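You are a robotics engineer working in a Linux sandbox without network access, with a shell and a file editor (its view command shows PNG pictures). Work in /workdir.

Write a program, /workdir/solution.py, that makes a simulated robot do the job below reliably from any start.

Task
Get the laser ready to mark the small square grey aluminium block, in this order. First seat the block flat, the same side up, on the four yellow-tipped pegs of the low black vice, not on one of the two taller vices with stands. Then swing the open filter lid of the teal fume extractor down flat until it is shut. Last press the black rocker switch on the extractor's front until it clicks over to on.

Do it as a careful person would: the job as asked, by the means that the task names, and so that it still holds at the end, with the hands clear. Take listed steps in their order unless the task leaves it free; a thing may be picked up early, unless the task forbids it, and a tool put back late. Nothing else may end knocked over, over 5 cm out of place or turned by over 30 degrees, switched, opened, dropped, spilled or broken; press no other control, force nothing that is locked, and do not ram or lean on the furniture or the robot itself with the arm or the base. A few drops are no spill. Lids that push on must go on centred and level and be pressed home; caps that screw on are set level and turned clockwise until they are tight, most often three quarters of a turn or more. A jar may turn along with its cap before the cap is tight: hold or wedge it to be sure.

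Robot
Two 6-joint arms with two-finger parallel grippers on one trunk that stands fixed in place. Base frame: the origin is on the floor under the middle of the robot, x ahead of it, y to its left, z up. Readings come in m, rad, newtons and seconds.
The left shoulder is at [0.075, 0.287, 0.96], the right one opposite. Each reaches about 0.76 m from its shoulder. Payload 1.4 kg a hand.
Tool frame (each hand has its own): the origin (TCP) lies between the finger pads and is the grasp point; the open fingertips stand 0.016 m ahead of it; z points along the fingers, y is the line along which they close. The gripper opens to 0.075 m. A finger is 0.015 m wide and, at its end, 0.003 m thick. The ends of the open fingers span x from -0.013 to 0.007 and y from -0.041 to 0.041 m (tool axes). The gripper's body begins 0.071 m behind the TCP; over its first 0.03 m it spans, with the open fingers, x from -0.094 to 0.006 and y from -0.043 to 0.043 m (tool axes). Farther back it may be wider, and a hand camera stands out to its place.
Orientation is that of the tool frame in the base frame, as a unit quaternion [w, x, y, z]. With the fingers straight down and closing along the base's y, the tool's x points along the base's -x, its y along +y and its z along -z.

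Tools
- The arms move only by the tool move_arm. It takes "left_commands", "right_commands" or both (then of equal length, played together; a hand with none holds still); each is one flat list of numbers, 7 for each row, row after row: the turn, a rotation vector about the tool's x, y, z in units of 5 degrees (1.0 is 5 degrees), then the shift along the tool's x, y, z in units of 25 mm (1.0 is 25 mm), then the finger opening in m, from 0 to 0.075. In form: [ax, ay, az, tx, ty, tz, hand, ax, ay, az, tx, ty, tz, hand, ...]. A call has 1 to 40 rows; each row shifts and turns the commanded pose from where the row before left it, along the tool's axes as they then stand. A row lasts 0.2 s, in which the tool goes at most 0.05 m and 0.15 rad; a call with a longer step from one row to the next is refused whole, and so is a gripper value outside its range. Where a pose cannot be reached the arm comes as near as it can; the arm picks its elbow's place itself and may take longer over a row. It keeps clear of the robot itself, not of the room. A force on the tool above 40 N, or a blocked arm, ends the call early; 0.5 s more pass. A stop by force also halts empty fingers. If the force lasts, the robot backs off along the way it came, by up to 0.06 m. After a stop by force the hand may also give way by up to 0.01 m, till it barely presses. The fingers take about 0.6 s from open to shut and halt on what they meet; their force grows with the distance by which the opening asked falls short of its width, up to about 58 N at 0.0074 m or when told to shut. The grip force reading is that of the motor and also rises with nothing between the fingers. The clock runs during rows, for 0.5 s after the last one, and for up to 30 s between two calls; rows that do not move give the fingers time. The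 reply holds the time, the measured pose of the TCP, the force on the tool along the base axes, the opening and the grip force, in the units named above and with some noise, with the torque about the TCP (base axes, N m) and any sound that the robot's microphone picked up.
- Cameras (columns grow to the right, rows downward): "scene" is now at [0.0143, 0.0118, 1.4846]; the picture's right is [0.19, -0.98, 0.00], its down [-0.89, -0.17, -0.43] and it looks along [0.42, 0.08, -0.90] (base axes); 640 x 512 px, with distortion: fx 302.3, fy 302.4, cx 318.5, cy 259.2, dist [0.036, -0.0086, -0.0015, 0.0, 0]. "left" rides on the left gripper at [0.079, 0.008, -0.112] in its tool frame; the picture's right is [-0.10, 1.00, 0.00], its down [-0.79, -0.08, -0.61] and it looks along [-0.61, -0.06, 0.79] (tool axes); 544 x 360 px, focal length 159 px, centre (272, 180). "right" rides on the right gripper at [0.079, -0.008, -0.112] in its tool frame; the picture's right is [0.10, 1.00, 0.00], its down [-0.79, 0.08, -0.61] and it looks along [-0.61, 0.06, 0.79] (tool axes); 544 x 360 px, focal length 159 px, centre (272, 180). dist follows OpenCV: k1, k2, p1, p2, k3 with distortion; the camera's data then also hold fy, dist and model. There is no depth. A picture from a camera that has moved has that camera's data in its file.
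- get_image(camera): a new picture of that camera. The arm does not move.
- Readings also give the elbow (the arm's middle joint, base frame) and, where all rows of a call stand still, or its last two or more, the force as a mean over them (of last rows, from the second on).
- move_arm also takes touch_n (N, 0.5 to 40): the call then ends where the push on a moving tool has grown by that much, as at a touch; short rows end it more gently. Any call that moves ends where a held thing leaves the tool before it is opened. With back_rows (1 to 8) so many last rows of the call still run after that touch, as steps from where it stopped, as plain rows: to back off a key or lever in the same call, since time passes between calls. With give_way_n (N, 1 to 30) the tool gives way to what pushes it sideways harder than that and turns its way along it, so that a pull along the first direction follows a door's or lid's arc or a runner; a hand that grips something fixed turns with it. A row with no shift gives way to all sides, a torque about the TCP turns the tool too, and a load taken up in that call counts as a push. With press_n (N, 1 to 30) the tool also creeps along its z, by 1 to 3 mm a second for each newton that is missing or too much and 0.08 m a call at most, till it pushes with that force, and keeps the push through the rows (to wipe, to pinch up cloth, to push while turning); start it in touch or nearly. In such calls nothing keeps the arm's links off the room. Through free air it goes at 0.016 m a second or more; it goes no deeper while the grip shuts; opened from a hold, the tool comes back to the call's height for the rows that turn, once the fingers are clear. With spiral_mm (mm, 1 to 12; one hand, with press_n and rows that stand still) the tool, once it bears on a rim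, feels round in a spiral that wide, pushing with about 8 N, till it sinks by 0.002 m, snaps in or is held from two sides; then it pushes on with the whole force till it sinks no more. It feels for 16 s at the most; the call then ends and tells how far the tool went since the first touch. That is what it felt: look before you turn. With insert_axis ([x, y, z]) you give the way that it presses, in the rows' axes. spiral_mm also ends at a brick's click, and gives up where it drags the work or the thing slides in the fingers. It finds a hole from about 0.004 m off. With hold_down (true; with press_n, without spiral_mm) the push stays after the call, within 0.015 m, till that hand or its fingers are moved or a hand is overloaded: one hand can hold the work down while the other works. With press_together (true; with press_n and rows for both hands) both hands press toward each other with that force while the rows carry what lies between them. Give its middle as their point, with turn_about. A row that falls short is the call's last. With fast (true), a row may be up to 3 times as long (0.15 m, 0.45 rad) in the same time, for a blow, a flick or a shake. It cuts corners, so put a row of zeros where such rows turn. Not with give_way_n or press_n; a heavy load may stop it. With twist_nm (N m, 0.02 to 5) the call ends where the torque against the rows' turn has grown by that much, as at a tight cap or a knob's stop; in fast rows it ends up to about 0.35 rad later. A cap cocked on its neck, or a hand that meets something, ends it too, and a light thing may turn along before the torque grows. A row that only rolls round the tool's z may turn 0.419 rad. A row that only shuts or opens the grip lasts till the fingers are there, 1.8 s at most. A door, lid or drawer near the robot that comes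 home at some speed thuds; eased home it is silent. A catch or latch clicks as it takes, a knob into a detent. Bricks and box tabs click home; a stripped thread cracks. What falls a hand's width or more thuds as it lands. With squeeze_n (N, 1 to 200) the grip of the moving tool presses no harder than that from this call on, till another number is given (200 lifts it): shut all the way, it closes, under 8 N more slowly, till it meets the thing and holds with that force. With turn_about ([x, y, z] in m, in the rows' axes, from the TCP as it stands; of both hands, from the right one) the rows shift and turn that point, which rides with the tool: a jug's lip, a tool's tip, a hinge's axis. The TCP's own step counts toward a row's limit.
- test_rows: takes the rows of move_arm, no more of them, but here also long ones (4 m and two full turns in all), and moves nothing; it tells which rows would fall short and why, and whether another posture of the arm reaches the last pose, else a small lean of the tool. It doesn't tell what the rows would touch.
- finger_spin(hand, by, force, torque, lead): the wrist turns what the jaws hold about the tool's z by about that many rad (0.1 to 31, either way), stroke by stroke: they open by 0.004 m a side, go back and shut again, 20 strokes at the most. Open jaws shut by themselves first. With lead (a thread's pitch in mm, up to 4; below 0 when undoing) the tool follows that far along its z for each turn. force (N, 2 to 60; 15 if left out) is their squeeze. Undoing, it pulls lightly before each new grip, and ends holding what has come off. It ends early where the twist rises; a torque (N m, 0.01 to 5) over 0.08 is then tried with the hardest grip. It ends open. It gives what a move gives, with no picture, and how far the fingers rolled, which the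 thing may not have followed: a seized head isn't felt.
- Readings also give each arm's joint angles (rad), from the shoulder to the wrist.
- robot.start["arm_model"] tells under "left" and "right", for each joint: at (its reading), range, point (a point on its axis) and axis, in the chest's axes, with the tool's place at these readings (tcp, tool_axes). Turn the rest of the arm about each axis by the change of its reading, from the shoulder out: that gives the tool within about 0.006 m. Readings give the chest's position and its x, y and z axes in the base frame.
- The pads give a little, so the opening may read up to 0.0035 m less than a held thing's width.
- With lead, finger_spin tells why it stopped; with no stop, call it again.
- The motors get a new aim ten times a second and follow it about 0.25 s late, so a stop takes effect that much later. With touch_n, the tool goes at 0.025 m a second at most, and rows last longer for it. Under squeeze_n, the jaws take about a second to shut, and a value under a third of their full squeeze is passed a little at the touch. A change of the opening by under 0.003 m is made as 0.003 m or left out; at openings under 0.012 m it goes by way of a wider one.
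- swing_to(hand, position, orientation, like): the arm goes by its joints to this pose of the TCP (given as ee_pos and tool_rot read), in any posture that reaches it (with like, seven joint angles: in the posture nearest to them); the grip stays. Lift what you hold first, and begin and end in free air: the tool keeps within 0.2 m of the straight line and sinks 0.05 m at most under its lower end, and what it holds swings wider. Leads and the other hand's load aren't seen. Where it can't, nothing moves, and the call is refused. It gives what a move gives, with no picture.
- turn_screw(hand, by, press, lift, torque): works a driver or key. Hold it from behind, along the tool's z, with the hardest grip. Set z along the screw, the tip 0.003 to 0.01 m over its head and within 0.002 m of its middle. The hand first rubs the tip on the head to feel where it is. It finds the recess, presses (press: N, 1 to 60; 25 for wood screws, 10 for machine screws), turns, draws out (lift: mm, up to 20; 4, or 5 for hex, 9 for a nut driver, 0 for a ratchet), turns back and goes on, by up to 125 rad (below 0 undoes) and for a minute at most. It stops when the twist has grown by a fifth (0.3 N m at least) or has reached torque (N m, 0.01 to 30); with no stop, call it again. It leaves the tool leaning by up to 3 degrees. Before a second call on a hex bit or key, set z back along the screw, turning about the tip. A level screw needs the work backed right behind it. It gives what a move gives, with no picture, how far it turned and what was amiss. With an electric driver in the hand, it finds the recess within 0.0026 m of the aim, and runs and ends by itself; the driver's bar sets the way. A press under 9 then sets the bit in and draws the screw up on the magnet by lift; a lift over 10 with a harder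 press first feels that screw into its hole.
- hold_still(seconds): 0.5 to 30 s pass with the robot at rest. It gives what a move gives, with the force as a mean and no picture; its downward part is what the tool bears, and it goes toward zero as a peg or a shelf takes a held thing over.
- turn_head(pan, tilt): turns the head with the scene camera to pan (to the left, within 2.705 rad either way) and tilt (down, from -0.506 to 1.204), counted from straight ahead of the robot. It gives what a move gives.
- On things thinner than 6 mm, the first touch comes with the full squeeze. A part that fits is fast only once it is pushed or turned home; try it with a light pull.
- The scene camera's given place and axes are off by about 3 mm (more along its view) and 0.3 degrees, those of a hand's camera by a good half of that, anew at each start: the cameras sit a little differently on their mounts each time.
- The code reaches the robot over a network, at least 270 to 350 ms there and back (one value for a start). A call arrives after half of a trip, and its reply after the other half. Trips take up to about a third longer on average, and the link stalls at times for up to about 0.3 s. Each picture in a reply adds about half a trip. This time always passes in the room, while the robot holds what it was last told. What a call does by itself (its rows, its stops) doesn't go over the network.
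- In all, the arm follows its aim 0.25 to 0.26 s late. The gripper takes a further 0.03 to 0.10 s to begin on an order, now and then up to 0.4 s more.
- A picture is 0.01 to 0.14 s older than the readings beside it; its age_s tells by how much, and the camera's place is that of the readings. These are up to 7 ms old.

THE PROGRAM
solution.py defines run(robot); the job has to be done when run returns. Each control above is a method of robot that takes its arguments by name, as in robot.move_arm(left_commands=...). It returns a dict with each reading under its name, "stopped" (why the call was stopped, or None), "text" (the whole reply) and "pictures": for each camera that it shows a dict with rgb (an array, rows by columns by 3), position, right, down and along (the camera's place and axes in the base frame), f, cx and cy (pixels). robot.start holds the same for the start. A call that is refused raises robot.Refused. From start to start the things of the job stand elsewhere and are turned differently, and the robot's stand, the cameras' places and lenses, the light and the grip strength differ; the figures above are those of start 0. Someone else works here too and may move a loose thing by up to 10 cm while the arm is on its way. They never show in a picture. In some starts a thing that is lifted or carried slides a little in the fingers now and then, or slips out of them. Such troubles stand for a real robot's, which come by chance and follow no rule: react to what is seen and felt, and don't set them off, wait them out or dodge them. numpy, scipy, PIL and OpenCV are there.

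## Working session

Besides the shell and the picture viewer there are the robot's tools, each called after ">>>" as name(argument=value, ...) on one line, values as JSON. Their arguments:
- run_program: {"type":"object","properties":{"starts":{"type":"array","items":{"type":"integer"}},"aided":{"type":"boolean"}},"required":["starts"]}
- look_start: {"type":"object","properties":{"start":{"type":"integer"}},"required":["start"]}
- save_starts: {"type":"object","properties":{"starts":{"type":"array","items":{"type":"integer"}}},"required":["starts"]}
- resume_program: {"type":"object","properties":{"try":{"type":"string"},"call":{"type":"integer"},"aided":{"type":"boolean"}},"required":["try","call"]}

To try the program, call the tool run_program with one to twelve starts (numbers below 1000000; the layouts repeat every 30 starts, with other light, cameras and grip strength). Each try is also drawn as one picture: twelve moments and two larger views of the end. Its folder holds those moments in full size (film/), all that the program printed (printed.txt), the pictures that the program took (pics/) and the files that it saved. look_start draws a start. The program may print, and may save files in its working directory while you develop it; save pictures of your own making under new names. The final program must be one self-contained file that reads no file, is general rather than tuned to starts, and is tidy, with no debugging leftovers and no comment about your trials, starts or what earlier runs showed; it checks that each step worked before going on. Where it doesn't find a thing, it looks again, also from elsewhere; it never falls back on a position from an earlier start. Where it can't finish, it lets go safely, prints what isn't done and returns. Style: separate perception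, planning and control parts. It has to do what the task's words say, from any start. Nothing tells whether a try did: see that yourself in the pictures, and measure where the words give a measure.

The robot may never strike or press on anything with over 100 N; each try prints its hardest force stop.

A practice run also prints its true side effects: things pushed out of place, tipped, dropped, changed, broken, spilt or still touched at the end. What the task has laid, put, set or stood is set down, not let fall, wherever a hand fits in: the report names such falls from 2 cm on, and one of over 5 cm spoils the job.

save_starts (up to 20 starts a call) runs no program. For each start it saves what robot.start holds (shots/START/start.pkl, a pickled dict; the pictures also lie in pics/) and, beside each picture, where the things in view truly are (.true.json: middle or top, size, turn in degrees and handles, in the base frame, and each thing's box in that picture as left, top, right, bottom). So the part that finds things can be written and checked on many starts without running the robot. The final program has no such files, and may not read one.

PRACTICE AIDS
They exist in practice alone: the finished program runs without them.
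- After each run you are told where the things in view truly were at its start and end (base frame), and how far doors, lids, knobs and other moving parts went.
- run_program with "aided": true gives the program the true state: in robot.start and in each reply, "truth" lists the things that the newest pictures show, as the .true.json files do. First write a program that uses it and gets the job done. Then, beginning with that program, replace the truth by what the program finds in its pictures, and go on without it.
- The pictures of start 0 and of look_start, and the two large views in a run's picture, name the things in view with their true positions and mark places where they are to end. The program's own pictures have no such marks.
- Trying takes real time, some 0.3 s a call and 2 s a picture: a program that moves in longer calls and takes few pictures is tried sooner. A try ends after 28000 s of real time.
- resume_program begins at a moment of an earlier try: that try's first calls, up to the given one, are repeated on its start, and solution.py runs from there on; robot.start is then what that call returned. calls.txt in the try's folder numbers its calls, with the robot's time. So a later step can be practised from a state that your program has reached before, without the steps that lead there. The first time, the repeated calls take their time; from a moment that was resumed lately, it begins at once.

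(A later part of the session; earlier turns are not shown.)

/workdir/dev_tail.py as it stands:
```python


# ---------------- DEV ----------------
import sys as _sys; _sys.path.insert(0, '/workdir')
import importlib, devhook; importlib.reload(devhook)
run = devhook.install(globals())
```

```bash
cd /workdir && ls && wc -l src/* && cat devhook.py && cat build.sh mk.sh
```

```text
M.pkl
__pycache__
ba.py
build.sh
crop.sh
dev_tail.py
devhook.py
devlib.py
dv.py
e1.py
e2.py
e3.py
ed.py
fits.py
good_021.py
kin0.py
lg.py
mk.sh
ov.py
pics
rep.py
runs
sfm.pkl
sfm1.py
sfm2.py
sfm_align.pkl
sfm_data.py
sfm_matches.pkl
shots
show.py
sol.py
solution.py
src
src_023
start0
t1.py
t10.py
t11.py
t12.py
t13.py
t14.py
t15.py
t16.py
t17.py
t18.py
t19.py
t2.py
t20.py
t21.py
t22.py
t23.py
t24.py
t25.py
t26.py
t27.py
t28.py
t29.py
t3.py
t30.py
t31.py
t32.py
t33.py
t34.py
t4.py
t40.py
t41.py
t42.py
t43.py
t44.py
t45.py
t46.py
t5.py
t6.py
t7.py
t8.py
t9.py
tab.py
v
viz.py
x_drag.py
x_ext.py
x_fall.py
x_fric.py
x_lid.py
x_sw.py
  131 src/00_head.py
  123 src/10_shapes.py
  109 src/12_looks.py
   88 src/15_kin.py
  113 src/20_view.py
  117 src/22_fit.py
  248 src/24_scene.py
  218 src/30_plan.py
  174 src/40_control.py
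  113 src/45_crew.py
  173 src/50_block.py
  100 src/60_lid.py
   51 src/70_switch.py
   47 src/90_run.py
 1805 total
"""Development-only logging around the solution."""
import numpy as np, pickle, time, cv2, os, traceback, re, sys, resource
np.set_printoptions(precision=4, suppress=True, linewidth=220)
def install(G):
    g=type('g',(),G); L=dict(n=0,log=[],job=None,truth={},surveys=[])
    mm=lambda v:np.round(np.asarray(v)*1000,1); dg=lambda v:np.round(np.degrees(v),1)
    def wrap(cls,name,after=None,before=None):
        f=getattr(cls,name,None)
        if f is None: return
        def w(self,*a,**k):
            if before: before(self,*a,**k)
            r=f(self,*a,**k)
            if after: after(self,r,*a,**k)
            return r
        setattr(cls,name,w)
    def note_truth(r):
        for t in r.get('truth') or []: L['truth'][t['name']]=t
    def call(self,r,tool,**k):
        L['n']+=1; note_truth(r)
        L['log'].append(dict(r,tool=tool,args=k))
        snd=[l[:200] for l in r['text'].split('\n') if l.strip() and not re.match(r'(left|right)[_ ]|time_s|chest |head pan|taken|stops so far|hardest press|truth',l)] if tool!='get_image' else []
        if r.get('stopped') or snd: print('   !!',L['n'],tool,r.get('stopped'),snd)
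    wrap(G['Link'],'call',call)
    def play(self,r,aims,**k):
        if L.get('quiet'): return
        D=np.linalg.inv(aims[-1])@self.reading; T=self.tool
        print(' %3d %s rows %d tool %s lag %s %s F %s w %.1f/%.0fN'%(L['n'],self.hand[0],len(aims),mm(T[:3,3]),mm(self.reading[:3,3]-aims[-1][:3,3]),dg(G['turn_between'](aims[-1],self.reading)),self.link.readings[self.hand+'_ft_force'],self.width*1000,self.link.readings[self.hand+'_finger_force']))
    wrap(G['Arm'],'play',play)
    def crept(s,r,tool,*a,**k):
        L['quiet']=False; print(' %3d %s crept %d calls to %s miss %s %s F %s'%(L['n'],s.hand[0],L['n']-L['n0'],mm(tool[:3,3]),mm(s.tool[:3,3]-tool[:3,3]),dg(G['turn_between'](tool,s.tool)),s.link.readings[s.hand+'_ft_force']))
    wrap(G['Arm'],'creep_to',crept,lambda s,*a,**k:L.update(quiet=True,n0=L['n']))
    def pushed(s,r,tool,way,force):
        L['quiet']=False; E=L['crew'].scene.frame(G['EXTRACTOR']); t=''
        if L.get('showtruth'):
            x=s.link.call('get_image',camera=s.hand); t=[(t['name'][10:16],t['now']) for t in x.get('truth') or [] if t['name'] in('extractor filter lid','extractor switch')]
        print(' %3d %s push %s tipE %s aim off %s F %s %s'%(L['n'],s.hand[0],np.round(force,1),mm(G['place'](np.linalg.inv(E),s.tip)),mm(s.aim[:3,3]-s.reading[:3,3]),s.link.readings.get(s.hand+'_ft_force'),t))
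    wrap(G['Arm'],'push',pushed,lambda s,*a,**k:L.update(quiet=True))
    wrap(G['Crew'],'__init__',lambda s,*a:L.update(crew=s))
    wrap(G['Survey'],'lid_angle',lambda s,r:print('       lid seen',r if r is None else dg(r),[t['now'] for t in [L['truth'].get('extractor filter lid')] if t]))
    bp=G['best_push']
    def best_push(*a,**k):
        r=bp(*a,**k); z=r.axes[:3,2]; yaw=np.arctan2(z[1],z[0]); pitch=np.arccos(-z[2])
        print('     push cost %.1f yaw %.0f pitch %.0f roll %.0f'%(r.cost,*np.degrees([yaw-a[0][0][0].heading,pitch,G['turn_between'](G['pointing'](yaw,pitch),r.axes)[2]]))); return r
    G['best_push']=best_push
    mo=G['match_outlines']
    def match(view,camera,targets,guesses,reaches):
        M=mo(view,camera,targets,guesses,reaches); L['match']=M
        C=np.linalg.inv(camera.posed(M.errors[0]))
        view.dbg=getattr(view,'dbg',{})
        for (p,e),er,su in zip(targets,M.errors[1:],M.supports): view.dbg[id(p)]=(e,C@p.posed(er),su)
        return M
    G['match_outlines']=match
    def sinit(self,r,scene,view,camera,*a):
        M=L.get('match'); view.id=str(L['n']); view.cam='scene' if any(view.distortion) else 'hand'; view.dbg=getattr(view,'dbg',{}); L['surveys'].append(type('V',(),dict(id=view.id,cam=view.cam,clear=view.clear,dbg=view.dbg)))
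        if scene.knows(G['STATION']):
            sh=self.eye[:3,3]-camera.frame[:3,3]
            if hasattr(camera,'kinematics'): sh=(self.eye@np.linalg.inv(camera.mount))[:3,3]-(camera.frame@np.linalg.inv(camera.mount))[:3,3]
            print(' %3d PIC %s oriented %s sup %s len %s corr %s %s'%(L['n'],view.cam,self.oriented,np.round(M.supports,2),np.round(M.lengths),mm(sh),dg(G['turn_between'](camera.frame,self.eye))))
    wrap(G['Survey'],'__init__',sinit)
    names={'aluminium block':'aluminium block','low vice':'flat peg vice pegs','fume extractor':'extractor switch','laser station':'white backing tile'}
    def fit(self,r,kind,placement,*a):
        q,M=r; F=placement.posed(M.errors[-1]); L.setdefault('fits',[]).append((q,M.supports[-1],M.lengths[-1],F,placement))
    wrap(G['Survey'],'_fit',fit)
    def confirm(self,r,kind,placements,*a,**k):
        fits=sorted(L.pop('fits'),key=lambda f:-f[0]); q,su,ln,F,_=fits[0]; t=L['truth'].get(names.get(kind.name)); e=''
        for f in fits[1:]: self.view.dbg.pop(id(f[4]),None)
        if t:
            d=F[:2,3]-np.array(t.get('pivot',t.get('centre',t.get('top'))))[:2]
            if kind.name=='laser station': L['off']=d
            e='| off %s'%mm(d-L.get('off',0)*(kind.name!='laser station'))+(' yaw %.1f'%((np.degrees(G['yaw_of'](F))-t['yaw']+45)%90-45) if 'yaw' in t else '')
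        print('       %s %s q %.2f sup %.2f len %.0f at %s yaw %.1f tilt %.1f %s %s'%('ok ' if r else 'NO ',kind.name,q,su,ln,mm(F[:3,3]),np.degrees(G['yaw_of'](F)),np.degrees(np.arccos(min(1,F[2,2]))),e,'next %s'%np.round([f[0] for f in fits[1:3]],2) if fits[1:] else ''))
    wrap(G['Survey'],'confirm',confirm)
    for cls in [c for c in G.values() if isinstance(c,type) and c.__name__ in('Job','Crew','BlockStep','LidStep','SwitchStep')]:
        for name,f in list(vars(cls).items()):
            if callable(f) and not name.startswith('_') and name not in('other','space','seat','head_surveys','vantages','desk_surveys','close_looks','sightings','plan_grip','travel','look','rest'):
                wrap(cls,name,lambda s,r,*a,_n=name,**k:print('<-',_n,r if isinstance(r,(bool,float,np.floating,np.bool_,str)) else '') if r is not None else None,lambda s,*a,_n=name,**k:print('->',_n,'cpu %.1f'%time.process_time()))
    def wrapf(name):
        f=G.get(name)
        if f is None: return
        def w(*a,**k):
            print('->',name,'cpu %.1f'%time.process_time()); r=f(*a,**k)
            if r is not None: print('<-',name,r if isinstance(r,(bool,float,np.floating,np.bool_,str)) else getattr(r,'hand',''))
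            return r
        G[name]=w
    for n in 'seat_block find_block close_in lower_block pick_up put_down is_seated shut_lid switch_on swing_lid press_lid press_rocker let_go set_aside check_block'.split(): wrapf(n)
    G['STEPS']=tuple((n,G.get(f.__name__,f)) for n,f in G['STEPS'])
    bg=G['best_grip']
    def best_grip(*a,**k):
        r=bg(*a,**k); print('     grip cost %.1f pitch %.0f op %.0f slope %.0f'%(r.cost,np.degrees(np.arccos(-r.tool[2,2])),r.opening*1000,np.degrees(r.slope))); return r
    G['best_grip']=best_grip
    def held(self,r,load):
        M=L['match']; e=M.errors[-1]; t=L['truth'].get('aluminium block'); x=''
        if r is not load:
            B=self.eye@np.linalg.inv(self.camera.mount)@r; x='at %s tilt %.1f'%(mm(B[:3,3]),np.degrees(np.arccos(min(1,B[2,2]))))
            if t: x+=' | off %s'%mm(B[:3,3]-np.array(t['centre'])-np.r_[L.get('off',[0,0]),0])
        print('       held q %.2f sup %.2f len %.0f slid %s %s sd %s %s'%(r is not load,M.supports[-1],M.lengths[-1],mm(e[:3]),dg(e[3:]),mm(np.sqrt(M.covariances[-1].diagonal()))[[0,2,4]],x))
    wrap(G['Survey'],'held_block',held)
    wrap(G['Survey'],'find_fallen',lambda s,r:print('-> fallen',r,L['truth'].get('aluminium block')))
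    wrap(G['Scene'],'note_let_go',lambda s,r,b,sg:print('-> SLIP' if sg[0]>0.003 else '   let go',mm(b[:3,3]),mm(s.frame(G['BLOCK'])[:3,3]) if s.knows(G['BLOCK']) else None))
    wrap(G['Space'],'route',lambda s,r,a,b,m:print('     route',None if r is None else len(r),'room',mm(s.room(np.array([a,b])))))
    G['DEV']=L
    run=G['run']
    def logged(robot):
        L['log'].append(robot.start); note_truth(robot.start)
        out=sys.stdout; sys.stdout=open('dev.txt','w',buffering=1)
        try: run(robot)
        except Exception: traceback.print_exc(file=sys.stdout)
        finally:
            print('END cpu %.1f rss %d'%(time.process_time(),resource.getrusage(resource.RUSAGE_SELF).ru_maxrss//1024)); sys.stdout.close(); sys.stdout=out
            print(''.join(open('dev.txt').readlines()[-1:])[-200:]); [print(l.strip()) for l in open('dev.txt') if l.startswith(('Stopped','Not done','The block'))]
            pickle.dump(L['log'],open('log.pkl','wb'))
            pickle.dump([(v.id,v.cam,v.clear,[(tuple(e),F,s) for e,F,s in getattr(v,'dbg',{}).values()]) for v in L['surveys']],open('fits.pkl','wb'))
    return logged
#!/bin/sh
cd /workdir; cat src/[0-9]*.py > ${1:-sol.py}
#!/bin/sh
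cd /workdir; ./build.sh; cat sol.py $1 dev_tail.py > solution.py; python -m pyflakes sol.py 2>/dev/null; python -c "import sol"
```

```bash
cd /workdir && cat src/00_head* src/10_shapes* src/12_looks* src/15_kin*
```

```text
"""Make the laser marker ready: seat the block, shut the filter lid, switch the extractor on.

The file has five parts: geometry, the shapes of robot and things, perception,
planning and control. The three steps of the job and run() stand at the end.
Lengths are in metres; a pose is a 4 x 4 matrix in the robot's base frame.
"""
from collections import namedtuple
from contextlib import suppress
from copy import copy
from itertools import chain, islice, product

import cv2
import numpy as np
from scipy.linalg import block_diag
from scipy.spatial.transform import Rotation


class Trouble(Exception):
    """A step can't be finished; the message says why."""


class Slipped(Trouble):
    """The block has left the hand that carried it; block is the pose it would have had."""

    def __init__(self, block):
        super().__init__('the block slipped out of the hand')
        self.block = block


# =============================================================================
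# Geometry
# =============================================================================

def vec(*values):
    return np.array(values, float)


def pose(position=(0, 0, 0), turn=(0, 0, 0)):
    """Pose from a position and a rotation vector; stacks of them give a stack."""
    position, turn = np.broadcast_arrays(np.asarray(position, float), np.asarray(turn, float))
    result = np.zeros(position.shape[:-1] + (4, 4))
    matrices = Rotation.from_rotvec(turn.reshape(-1, 3).copy()).as_matrix()
    result[..., :3, :3] = matrices.reshape(turn.shape + (3,))
    result[..., :3, 3] = position
    result[..., 3, 3] = 1
    return result


def upright(x, y, z, yaw):
    """Pose of a thing that stands level."""
    x, y, z, yaw = np.broadcast_arrays(x, y, z, yaw)
    return pose(np.stack([x, y, z], -1), np.stack([0 * yaw, 0 * yaw, yaw], -1))


def turned(axis, degrees):
    return pose(turn=np.radians(degrees) * np.eye(3)['xyz'.index(axis)])


def shifted(frame, offset):
    """The same pose, moved along the base axes."""
    return pose(offset) @ frame


def inverse(frame):
    return np.linalg.inv(frame)


def place(frame, points):
    """Points given in a frame (or in each of a stack of frames), in its parent's axes."""
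    points = np.asarray(points)
    if points.ndim == 1:
        return frame[..., :3, :3] @ points + frame[..., :3, 3]
    return points @ np.swapaxes(frame[..., :3, :3], -1, -2) + frame[..., None, :3, 3]


def origin(frame):
    return frame[..., :3, 3]


def yaw_of(frame):
    return np.arctan2(frame[1, 0], frame[0, 0])


def wrapped(angle, period=2 * np.pi):
    return (angle + period / 2) % period - period / 2


def turn_between(first, second):
    """Rotation vector, in the first pose's axes, that takes it to the second."""
    return Rotation.from_matrix(first[:3, :3].T @ second[:3, :3]).as_rotvec()


def gap_between(first, second):
    """Distance and angle between two poses."""
    return (np.linalg.norm(origin(second) - origin(first)),
            np.linalg.norm(turn_between(first, second)))


def line_between(first, second, step, turn_step):
    """Evenly spaced poses after the first, up to and including the second."""
    distance, angle = gap_between(first, second)
    count = int(max(1, np.ceil(distance / step), np.ceil(angle / turn_step)))
    share = np.arange(1, count + 1)[:, None] / count
    poses = first @ pose(turn=share * turn_between(first, second))
    poses[:, :3, 3] = origin(first) + share * (origin(second) - origin(first))
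    return poses


def grid(*axes):
    """All combinations of the given values, one to a row."""
    return np.stack(np.meshgrid(*axes, indexing='ij'), -1).reshape(-1, len(axes))


def spread(reach, step):
    count = int(round(reach / step))
    return np.arange(-count, count + 1) * step


DRAWS = np.vstack([np.zeros(9), np.random.default_rng(0).normal(size=(799, 9))])


def climb(score, candidates, scatter, stages, keep=16, tries=40):
    """Follow the best candidates uphill in ever smaller steps; score takes a stack of them
    and the stage. Gives the summits and their scores, best first."""
    seeds = candidates[np.argsort(-score(candidates, stages[0]))[:keep]]
    for level, stage in enumerate(stages):
        around = seeds[:, None] + DRAWS[:tries, :len(scatter)] @ scatter.T * 0.65 ** level
        merits = score(around.reshape(-1, len(scatter)), stage).reshape(len(seeds), -1)
        seeds, merits = around[np.arange(len(seeds)), merits.argmax(1)], merits.max(1)
    order = np.argsort(-merits)
    return seeds[order], merits[order]
# =============================================================================
# Shapes of the robot and of the things (sizes only; places come from pictures)
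# =============================================================================

class Box(namedtuple('Box', 'name frame half')):
    @classmethod
    def span(cls, name, xs, ys, zs, frame=np.eye(4)):
        limits = vec(xs, ys, zs)
        return cls(name, frame @ pose(limits.mean(1)), (limits[:, 1] - limits[:, 0]) / 2)

    def placed(self, frame):
        return Box(self.name, frame @ self.frame, self.half)


# ---- The arm, with the upper arm upright and the forearm and fingers pointing ahead.
JOINT_AXES = vec((0, 0, 1), (0, 1, 0), (0, 1, 0), (0, 1, 0), (0, 0, -1), (1, 0, 0))
JOINT_POINTS = vec((0, 0, 0), (0.02, 0, 0), (0.02, 0, 0.264), (0.265, 0, 0.324),
                   (0.339, 0, 0.324), (0.339, 0, 0.324))
JOINT_STIFFNESS = vec(80, 80, 80, 14, 10, 10)
JOINT_ZERO = vec(0, 0, np.pi / 2, 0, np.pi / 2, 0)
TOOL_AT_ZERO = pose((0.5053, 0, 0.28)) @ turned('y', 90)
LINK_BALLS = {
    1: [(0.02, 0, z, 0.042) for z in (0.05, 0.11, 0.17, 0.22)],
    2: [(0.02, 0, 0.265, 0.048), (0.05, 0, 0.315, 0.048), (0.265, -0.012, 0.324, 0.037),
        (0.265, 0.012, 0.324, 0.037)] + [(x, 0, 0.324, 0.036) for x in (0.1, 0.14, 0.18, 0.22)],
    3: [(0.3, 0, 0.365, 0.03), (0.339, 0, 0.372, 0.033), (0.339, 0, 0.397, 0.035)],
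    4: [(x, 0, 0.324, 0.033) for x in (0.33, 0.365, 0.4)],
}
CAMERA_BALLS = [(0.02, 0, -0.125, 0.012), (0.05, 0, -0.124, 0.012)] + [
    (x, y, z, 0.009) for y in (-0.014, 0.014)
    for x, z in ((0.0795, -0.124), (0.0965, -0.124), (0.088, -0.1325), (0.088, -0.1155))]
PALM_BALLS = [(x, y, -0.079, 0.013) for x in (-0.085, -0.065, -0.044, -0.023, -0.003)
              for y in (-0.034, 0.034)] + [(-0.085, 0, -0.079, 0.013), (-0.003, 0, -0.079, 0.013)]
FINGER_BALLS = [(x, 0.015, -0.062, 0.012) for x in (-0.08, -0.055, -0.028, -0.002)] + [
    (-0.038, 0.009, -0.038, 0.01), (-0.001, 0.01, -0.038, 0.01), (-0.024, 0.006, -0.02, 0.007),
    (0.001, 0.007, -0.02, 0.007), (-0.014, 0.003, -0.004, 0.005), (0.003, 0.003, -0.004, 0.005),
    (-0.005, 0.001, 0.0125, 0.0035), (0.0035, 0.001, 0.0125, 0.0035)]
PART_NAMES = ('upper arm', 'forearm', 'wrist', 'motor', 'camera', 'palm', 'finger', 'thumb')
PAD_POINTS = vec(*[(0.003 - 0.1 * (z - 0.016), 0, z) for z in np.arange(0.016, -0.025, -0.005)],
                 (-0.005, 0, 0.016), (-0.012, 0, 0.004))
FINGERTIP = vec(-0.001, 0, 0.016)
STIFFEST = vec(0.235, 0, 0.972)  # a push this way goes through the wrist, which is soft
FULL_OPENING = 0.075
TRUNK = [Box.span('board', (-0.2, 0.156), (-0.412, 0.412), (0.865, 0.893)),
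         Box.span('trunk', (-0.2, 0.08), (-0.1, 0.1), (0, 0.87)),
         Box.span('mast', (-0.09, 0.01), (-0.04, 0.04), (0.89, 1.42)),
         Box.span('head', (-0.12, 0.08), (-0.08, 0.08), (1.42, 1.6))]

# ---- The laser station. Its frame lies on the desk under the middle of the white tile,
# with x toward the wall and y to the left.
DESK_HEIGHT = 0.75
TILE_TOP = 0.034
PLATE_TOP = 0.025
TRAY_FRAME = pose((-0.041, 0, 0.167)) @ turned('y', -44)
FURNITURE = [
    Box.span('desk', (-0.17, 0.5), (-0.9, 1.5), (-0.05, 0)),
    Box.span('wall', (0.47, 0.6), (-1.2, 1.5), (-0.8, 1.5)),
    Box.span('side wall', (-1.0, 0.6), (-1.1, -0.9), (-0.8, 1.5)),
    Box.span('plate', (-0.157, 0.45), (-0.204, 0.151), (0, PLATE_TOP)),
    Box.span('tile', (-0.154, 0.154), (-0.1055, 0.1055), (0, TILE_TOP)),
    Box.span('fence', (-0.06, 0.12), (0.1, 0.125), (0, TILE_TOP + 0.002)),
    Box.span('fence', (-0.13, 0.12), (-0.2, -0.13), (0, TILE_TOP + 0.002)),
    Box.span('stop screw', (-0.111, -0.097), (0.109, 0.123), (0, 0.038)),
    Box.span('laser head', (-0.073, 0.45), (-0.076, 0.03), (0.372, 0.485)),
    Box.span('lens', (-0.069, 0.029), (-0.05, -0.004), (0.335, 0.38)),
    Box.span('lens', (-0.06, 0.02), (-0.067, 0.013), (0.335, 0.38)),
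    Box.span('lens', (-0.043, 0.003), (-0.076, 0.022), (0.335, 0.38)),
    Box.span('column', (0.2, 0.45), (-0.19, -0.07), (0, 1.0)),
    Box.span('tray', (-0.002, 0.25), (0.153, 0.56), (-0.005, 0.006), TRAY_FRAME),
    Box.span('tray stop', (0, 0.008), (0.181, 0.198), (0, 0.024), TRAY_FRAME),
    Box.span('tray stop', (0, 0.008), (0.51, 0.535), (0, 0.024), TRAY_FRAME),
    Box.span('tray clamp', (0.054, 0.09), (0.123, 0.154), (-0.006, 0.028), TRAY_FRAME),
    Box.span('locker', (-0.014, 0.11), (0.267, 0.44), (0, 0.162)),
    Box.span('locker door', (-0.04, 0), (0.285, 0.44), (0, 0.14)),
    Box.span('locker foot', (-0.037, 0.11), (0.258, 0.44), (0, 0.019)),
    Box.span('locker roof', (-0.046, 0.11), (0.258, 0.44), (0.136, 0.145)),
    Box.span('cables', (0.115, 0.45), (0.15, 0.44), (0, 0.07)),
    Box.span('locker handle', (-0.072, -0.04), (0.31, 0.345), (0.04, 0.15)),
    Box.span('plastic block', (-0.17, -0.052), (0.279, 0.345), (0, 0.014)),
    Box.span('mouse', (-0.09, 0.012), (-0.352, -0.288), (0, 0.034)),
    Box.span('control box', (0, 0.45), (-0.69, -0.45), (0, 0.42)),
    Box.span('tall vices', (0.03, 0.45), (-0.69, -0.45), (0.4, 0.65)),
    Box.span('key strap', (-0.036, 0.05), (-0.53, -0.412), (0.3, 0.445)),
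    Box.span('buttons', (-0.036, 0.0), (-0.66, -0.48), (0.33, 0.4)),
]
UNSEEN = Box.span('what may stand on the desk', (-0.17, 0.5), (-0.9, 1.5), (0, 0.2))

# ---- The block. Its frame lies at its middle.
BLOCK_HALF = vec(0.02, 0.02, 0.01)

# ---- The low vice. Its frame lies between the four peg tips, with its screw along y.
PEG_OFFSET = 0.016
PEG_RADIUS = 0.0067
PEG_HEIGHT = 0.014
VICE_HEIGHT = 0.054
VICE_SOLIDS = [Box.span('vice', (-0.025, 0.025), (-0.04, 0.04), (-VICE_HEIGHT, -PEG_HEIGHT)),
               Box.span('screw', (-0.018, 0.018), (-0.056, 0.056), (-VICE_HEIGHT, -PEG_HEIGHT)),
               Box.span('pegs', (-0.023, 0.023), (-0.023, 0.023), (-PEG_HEIGHT, 0))]

# ---- The extractor. Its frame lies on the desk under the rocker, in the plane of its
# front, with x into the body.
EXTRACTOR_TOP = 0.085
HINGE = vec(0, -0.0807, 0.072)
HOOD_FRAME = pose((-0.06, 0.068, 0.128)) @ turned('z', -12) @ turned('y', 8)
EXTRACTOR_SOLIDS = [
    Box.span('extractor', (0, 0.194), (-0.081, 0.081), (0, EXTRACTOR_TOP)),
    Box.span('hood', (-0.004, 0.022), (-0.046, 0.046), (-0.07, 0.07), HOOD_FRAME),
    Box.span('hood', (0.02, 0.05), (-0.03, 0.03), (-0.03, 0.055), HOOD_FRAME),
    Box.span('hose', (0, 0.19), (-0.022, 0.022), (0.13, 0.19),
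             pose((-0.01, 0.055, 0)) @ turned('z', -21)),
    Box.span('hose', (0.135, 0.185), (-0.038, 0.012), (0.08, 0.16)),
]
ROCKER_FRAME = pose((-0.0105, 0, 0.0615)) @ turned('y', -12)  # on its raised half, while it is off

# ---- The lid. Its frame is the extractor's while it is shut.
LID_WIDE_OPEN = np.radians(84)
LID_GRIP = vec(0.012, -0.027, 0.0845)
LID_SOLID = Box.span('lid', (-0.004, 0.107), (-0.081, -0.011), (0.061, 0.0845))


def lid_frame(extractor, angle):
    angle = np.asarray(angle, float)
    return extractor @ pose(HINGE, np.stack([angle, 0 * angle, 0 * angle], -1)) @ pose(-HINGE)

# ---- Outlines. Each solid stands out from its surroundings by a tint: weights of red,
# green and blue, scaled so that a clear step across its outline gives about 1. Bare metal
# also shows by any step in brightness, weighted by its sheen, even between its own faces.
Edges = namedtuple('Edges', 'points runs normals tints sheens')
LIGHT = vec(1, 1, 1) * 2.5
RED = vec(1, -0.5, -0.5) * 14
YELLOW = vec(0.5, 0.5, -1) * 6
BLUE = vec(-0.5, -0.5, 1) * 8
TEAL = vec(-1, 1.2, 0) * 7


def joined(*parts):
    return Edges(*(np.concatenate(columns) for columns in zip(*parts)))


def chosen(edges, keep):
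    return Edges(*(column[keep] for column in edges))


def thinned(edges, stride):
    return chosen(edges._replace(runs=edges.runs * stride), slice(None, None, stride))


def straight_edge(start, end, normals, tint, spacing):
    """Points along the edge between two faces, whose outward normals are given."""
    start, end, normals = vec(*start), vec(*end), vec(*normals)
    count = max(1, round(np.linalg.norm(end - start) / spacing))
    points = start + (np.arange(count)[:, None] + 0.5) / count * (end - start)
    run = (end - start) / count * np.sign((end - start) @ np.cross(*normals))
    return Edges(*(np.float32(column) for column in (
        points, [run] * count, [normals] * count, [tint] * count, [0] * count)))


def sheet_edge(start, end, outward, tint, spacing):
    """Points along the edge of a flat face, which counts from every side."""
    face = np.cross(np.subtract(end, start), outward)
    face = face / np.linalg.norm(face)
    return straight_edge(start, end, (face, 1e-3 * vec(*outward) - face), tint, spacing)


def prism_edges(corners, zs, tint, spacing):
    """Edges of an upright prism whose corners are listed anticlockwise."""
    corners = vec(*corners)
    following = np.roll(corners, -1, 0)
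    sides = np.cross(np.c_[following - corners, np.zeros(len(corners))], (0, 0, 1))
    sides /= np.linalg.norm(sides, axis=1, keepdims=True)
    parts = []
    for start, end, side, previous in zip(corners, following, sides, np.roll(sides, 1, 0)):
        parts.append(straight_edge((*start, zs[0]), (*start, zs[1]), (side, previous), tint, spacing))
        parts += [straight_edge((*start, z), (*end, z), (side, (0, 0, up)), tint, spacing)
                  for z, up in zip(zs, (-1, 1))]
    return joined(*parts)


def box_edges(xs, ys, zs, tint, spacing, where=lambda x, y, z: x == x):
    corners = [(xs[0], ys[0]), (xs[1], ys[0]), (xs[1], ys[1]), (xs[0], ys[1])]
    edges = prism_edges(corners, zs, tint, spacing)
    return chosen(edges, where(*edges.points.T))


def peg_edges(x, y):
    corners = [(x + PEG_RADIUS * np.cos(angle), y + PEG_RADIUS * np.sin(angle))
               for angle in np.radians(np.arange(0, 360, 30))]
    return prism_edges(corners, (-0.0129, -0.0007), YELLOW, 0.0035)


def moved_edges(frame, edges):
    axes = np.float32(frame[:3, :3].T)
    return edges._replace(points=np.float32(place(frame, edges.points)), runs=edges.runs @ axes,
                          normals=edges.normals @ axes)


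STATION_EDGES = joined(
    box_edges((-0.154, 0.154), (-0.1055, 0.1055), (PLATE_TOP, TILE_TOP), LIGHT, 0.008,
              lambda x, y, z: y > -0.105),
    sheet_edge((-0.154, -0.1055, TILE_TOP), (0.154, -0.1055, TILE_TOP), (0, -1, 0), LIGHT, 0.008),
    box_edges((-0.156, 0.3), (-0.204, 0.151), (0.014, 0.024), -RED, 0.008,
              lambda x, y, z: (x < 0.05) & (y > -0.2)),
    sheet_edge((-0.15, -0.2035, 0.0245), (0.1, -0.2035, 0.0245), (0, -1, 0), LIGHT - RED / 2, 0.008),
    sheet_edge((-0.17, -0.7, 0), (-0.17, 0.7, 0), (-1, 0, 0), RED, 0.015),
    box_edges((-0.002, 0.002), (-0.6705, -0.45), (0.0125, 0.42), -RED, 0.012,
              lambda x, y, z: (y < -0.46) & (z < 0.41)),
    box_edges((0.0125, 0.436), (-0.4506, -0.4496), (0.029, 0.412), BLUE, 0.015),
    box_edges((-0.07, 0.06), (-0.0734, 0.0285), (0.3725, 0.481), LIGHT, 0.01,
              lambda x, y, z: x < 0.03),
    box_edges((-0.035, 0.11), (0.2626, 0.44), (0, 0.12), -RED, 0.01,
              lambda x, y, z: (x < -0.03) & (z < 0.1) & ((y > 0.27) | (z < 0.001))),
    moved_edges(TRAY_FRAME, sheet_edge((-0.004, 0.2, -0.002), (-0.004, 0.53, -0.002), (-1, 0, 0),
                                       -LIGHT, 0.012)))
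BLOCK_EDGES = box_edges(*np.outer(BLOCK_HALF, (-1, 1)), -RED, 0.003)
BLOCK_EDGES.sheens[:] = 6
BLOCK_SIDES = vec((1, 0, 0), (0, 1, 0), (-1, 0, 0), (0, -1, 0)) @ BLOCK_EDGES.points.T > 0.0199
BLOCK_TOP = grid(spread(0.013, 0.013), spread(0.013, 0.013), BLOCK_HALF[2:])
VICE_EDGES = joined(
    *(peg_edges(x, y) for x, y in product((-PEG_OFFSET, PEG_OFFSET), repeat=2)),
    box_edges((-0.0225, 0.0225), (-0.0377, 0.0362), (-0.053, -0.03), -LIGHT, 0.004,
              lambda x, y, z: z < -0.035))
EXTRACTOR_EDGES = joined(
    box_edges((0.0005, 0.192), (-0.0813, 0.0786), (0.006, 0.0841), TEAL, 0.005,
              lambda x, y, z: (y > -0.012) | (z < 0.058) | (x > 0.12)),
    box_edges((-0.0018, 0), (-0.0124, 0.03), (0.0357, 0.0805), -TEAL, 0.003))
LID_EDGES = joined(
    box_edges((-0.001, 0.107), (-0.081, -0.0125), (0.0615, 0.0845), TEAL, 0.004,
              lambda x, y, z: (y < -0.013) & (z > 0.062) & ((x < 0) | (z > 0.084))),
    sheet_edge((-0.001, -0.081, 0.0615), (-0.001, -0.0125, 0.0615), (0, 0, -1), TEAL, 0.004),
    sheet_edge((-0.001, -0.0125, 0.0615), (-0.001, -0.0125, 0.0845), (0, 1, 0), TEAL, 0.004),
    box_edges((-0.001, 0.107), (-0.081, -0.0125), (0.081, 0.0845), TEAL, 0.004,
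              lambda x, y, z: (y > -0.013) & (x > 0)))
class Kinematics:
    """Joint angles, link frames and bulk of one arm; all methods take stacks.

    The nine errors are by how much the arm truly differs from what its motors read:
    an offset for each joint, then a shift of the whole.
    """

    def __init__(self, hand, start):
        model = start['arm_model'][hand]
        self.limits = np.delete(vec(*model['range']), 2, 0)
        self.mount = pose(vec(*start['chest position']) + vec(*model['point'][0]) * (1, 1, 0))
        mirror = -1 if hand == 'left' else 1
        self.signs = vec(mirror, 1, 1, 1, mirror, mirror)
        self.errors = np.zeros(9)

    def links(self, joints, more_errors=0):
        errors = self.errors + more_errors
        angles = (joints + errors[..., :6] - JOINT_ZERO) * self.signs
        frames, frame = [], pose(errors[..., 6:]) @ self.mount
        for index, (axis, point) in enumerate(zip(JOINT_AXES, JOINT_POINTS)):
            frame = frame @ pose(point, angles[..., index, None] * axis) @ pose(-point)
            frames.append(frame)
        return frames

    def tool(self, joints, more_errors=0):
        return self.links(joints, more_errors)[-1] @ TOOL_AT_ZERO

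    def levers(self, joints, point):
        """How a point (base frame) that rides on the tool moves with each joint: 6 x 3."""
        frames = self.links(joints)
        return vec(*(sign * np.cross(frame[:3, :3] @ axis, point - place(frame, pivot))
                     for frame, axis, pivot, sign in zip(frames, JOINT_AXES, JOINT_POINTS, self.signs)))

    def lead(self, joints, force):
        """How far each joint's aim must lie beyond it for the fingertips to exert a force."""
        return self.levers(joints, place(self.tool(joints), FINGERTIP)) @ force / JOINT_STIFFNESS

    def solve(self, tools):
        """Elbow-up joint angles for tool poses; NaN where a pose is out of reach."""
        hand = inverse(pose(self.errors[6:]) @ self.mount) @ tools @ inverse(TOOL_AT_ZERO)
        wrist = place(hand, JOINT_POINTS[4])
        swing = np.arctan2(wrist[..., 1], wrist[..., 0])
        axes = (upright(0, 0, 0, -swing) @ hand)[..., :3, :3]
        bend = -np.arcsin(np.clip(axes[..., 1, 0], -1, 1))
        pitch = np.arctan2(-axes[..., 2, 0], axes[..., 0, 0])
        roll = np.arctan2(-axes[..., 1, 2], axes[..., 1, 1])
        upper, fore, neck = np.diff(JOINT_POINTS[1:5], axis=0)
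        ahead = np.hypot(wrist[..., 0], wrist[..., 1]) - JOINT_POINTS[1, 0] - neck[0] * np.cos(pitch)
        up = wrist[..., 2] + neck[0] * np.sin(pitch)
        first, second = np.linalg.norm(upper), np.linalg.norm(fore)
        cosine = (ahead ** 2 + up ** 2 - first ** 2 - second ** 2) / (2 * first * second)
        fold = np.arccos(np.where(np.abs(cosine) < 0.97, cosine, np.nan))
        shoulder = (np.arctan2(ahead, up)
                    - np.arctan2(second * np.sin(fold), first + second * np.cos(fold)))
        elbow = fold - np.arctan2(fore[0], fore[2])
        angles = np.stack([swing, shoulder, elbow, pitch - shoulder - elbow, bend, roll], -1)
        return angles * self.signs + JOINT_ZERO - self.errors[:6]

    def slack(self, joints):
        """How far the nearest joint is from its stop; -1 where there is no solution."""
        room = np.minimum(joints - self.limits[:, 0], self.limits[:, 1] - joints).min(-1)
        return np.nan_to_num(room, nan=-1.0)

    def parts(self, joints, opening):
        """Centres and radii of the balls that cover each rigid part of the arm."""
        frames = self.links(np.nan_to_num(joints))
        tool = frames[-1] @ TOOL_AT_ZERO
        finger, half = vec(*FINGER_BALLS), np.multiply.outer(opening, (0, 0.5, 0))
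        parts = [(frames[link], vec(*balls)) for link, balls in LINK_BALLS.items()]
        parts += [(tool, vec(*CAMERA_BALLS)), (tool, vec(*PALM_BALLS)),
                  (tool @ pose(half), finger), (tool @ pose(-half), finger * (1, -1, 1, 1))]
        return {name: (place(frame, balls[:, :3]), balls[:, 3])
                for name, (frame, balls) in zip(PART_NAMES, parts)}


def distances(boxes, points):
    """Signed distance from each point to each box; the boxes make the last axis."""
    frames = np.float32(inverse(vec(*(box.frame for box in boxes))))
    halves = np.float32([box.half for box in boxes])
    flat = np.float32(points).reshape(-1, 3)
    result = np.empty((len(flat), len(boxes)), np.float32)
    for first in range(0, len(flat), 600):
        chunk = slice(first, first + 600)
        x, y, z = (np.abs(flat[chunk] @ frames[:, axis, :3].T + frames[:, axis, 3]) - halves[:, axis]
                   for axis in range(3))
        outside = np.sqrt(np.maximum(x, 0) ** 2 + np.maximum(y, 0) ** 2 + np.maximum(z, 0) ** 2)
        result[chunk] = outside + np.minimum(np.maximum(np.maximum(x, y), z), 0)
    return result.reshape(np.shape(points)[:-1] + (len(boxes),))
```

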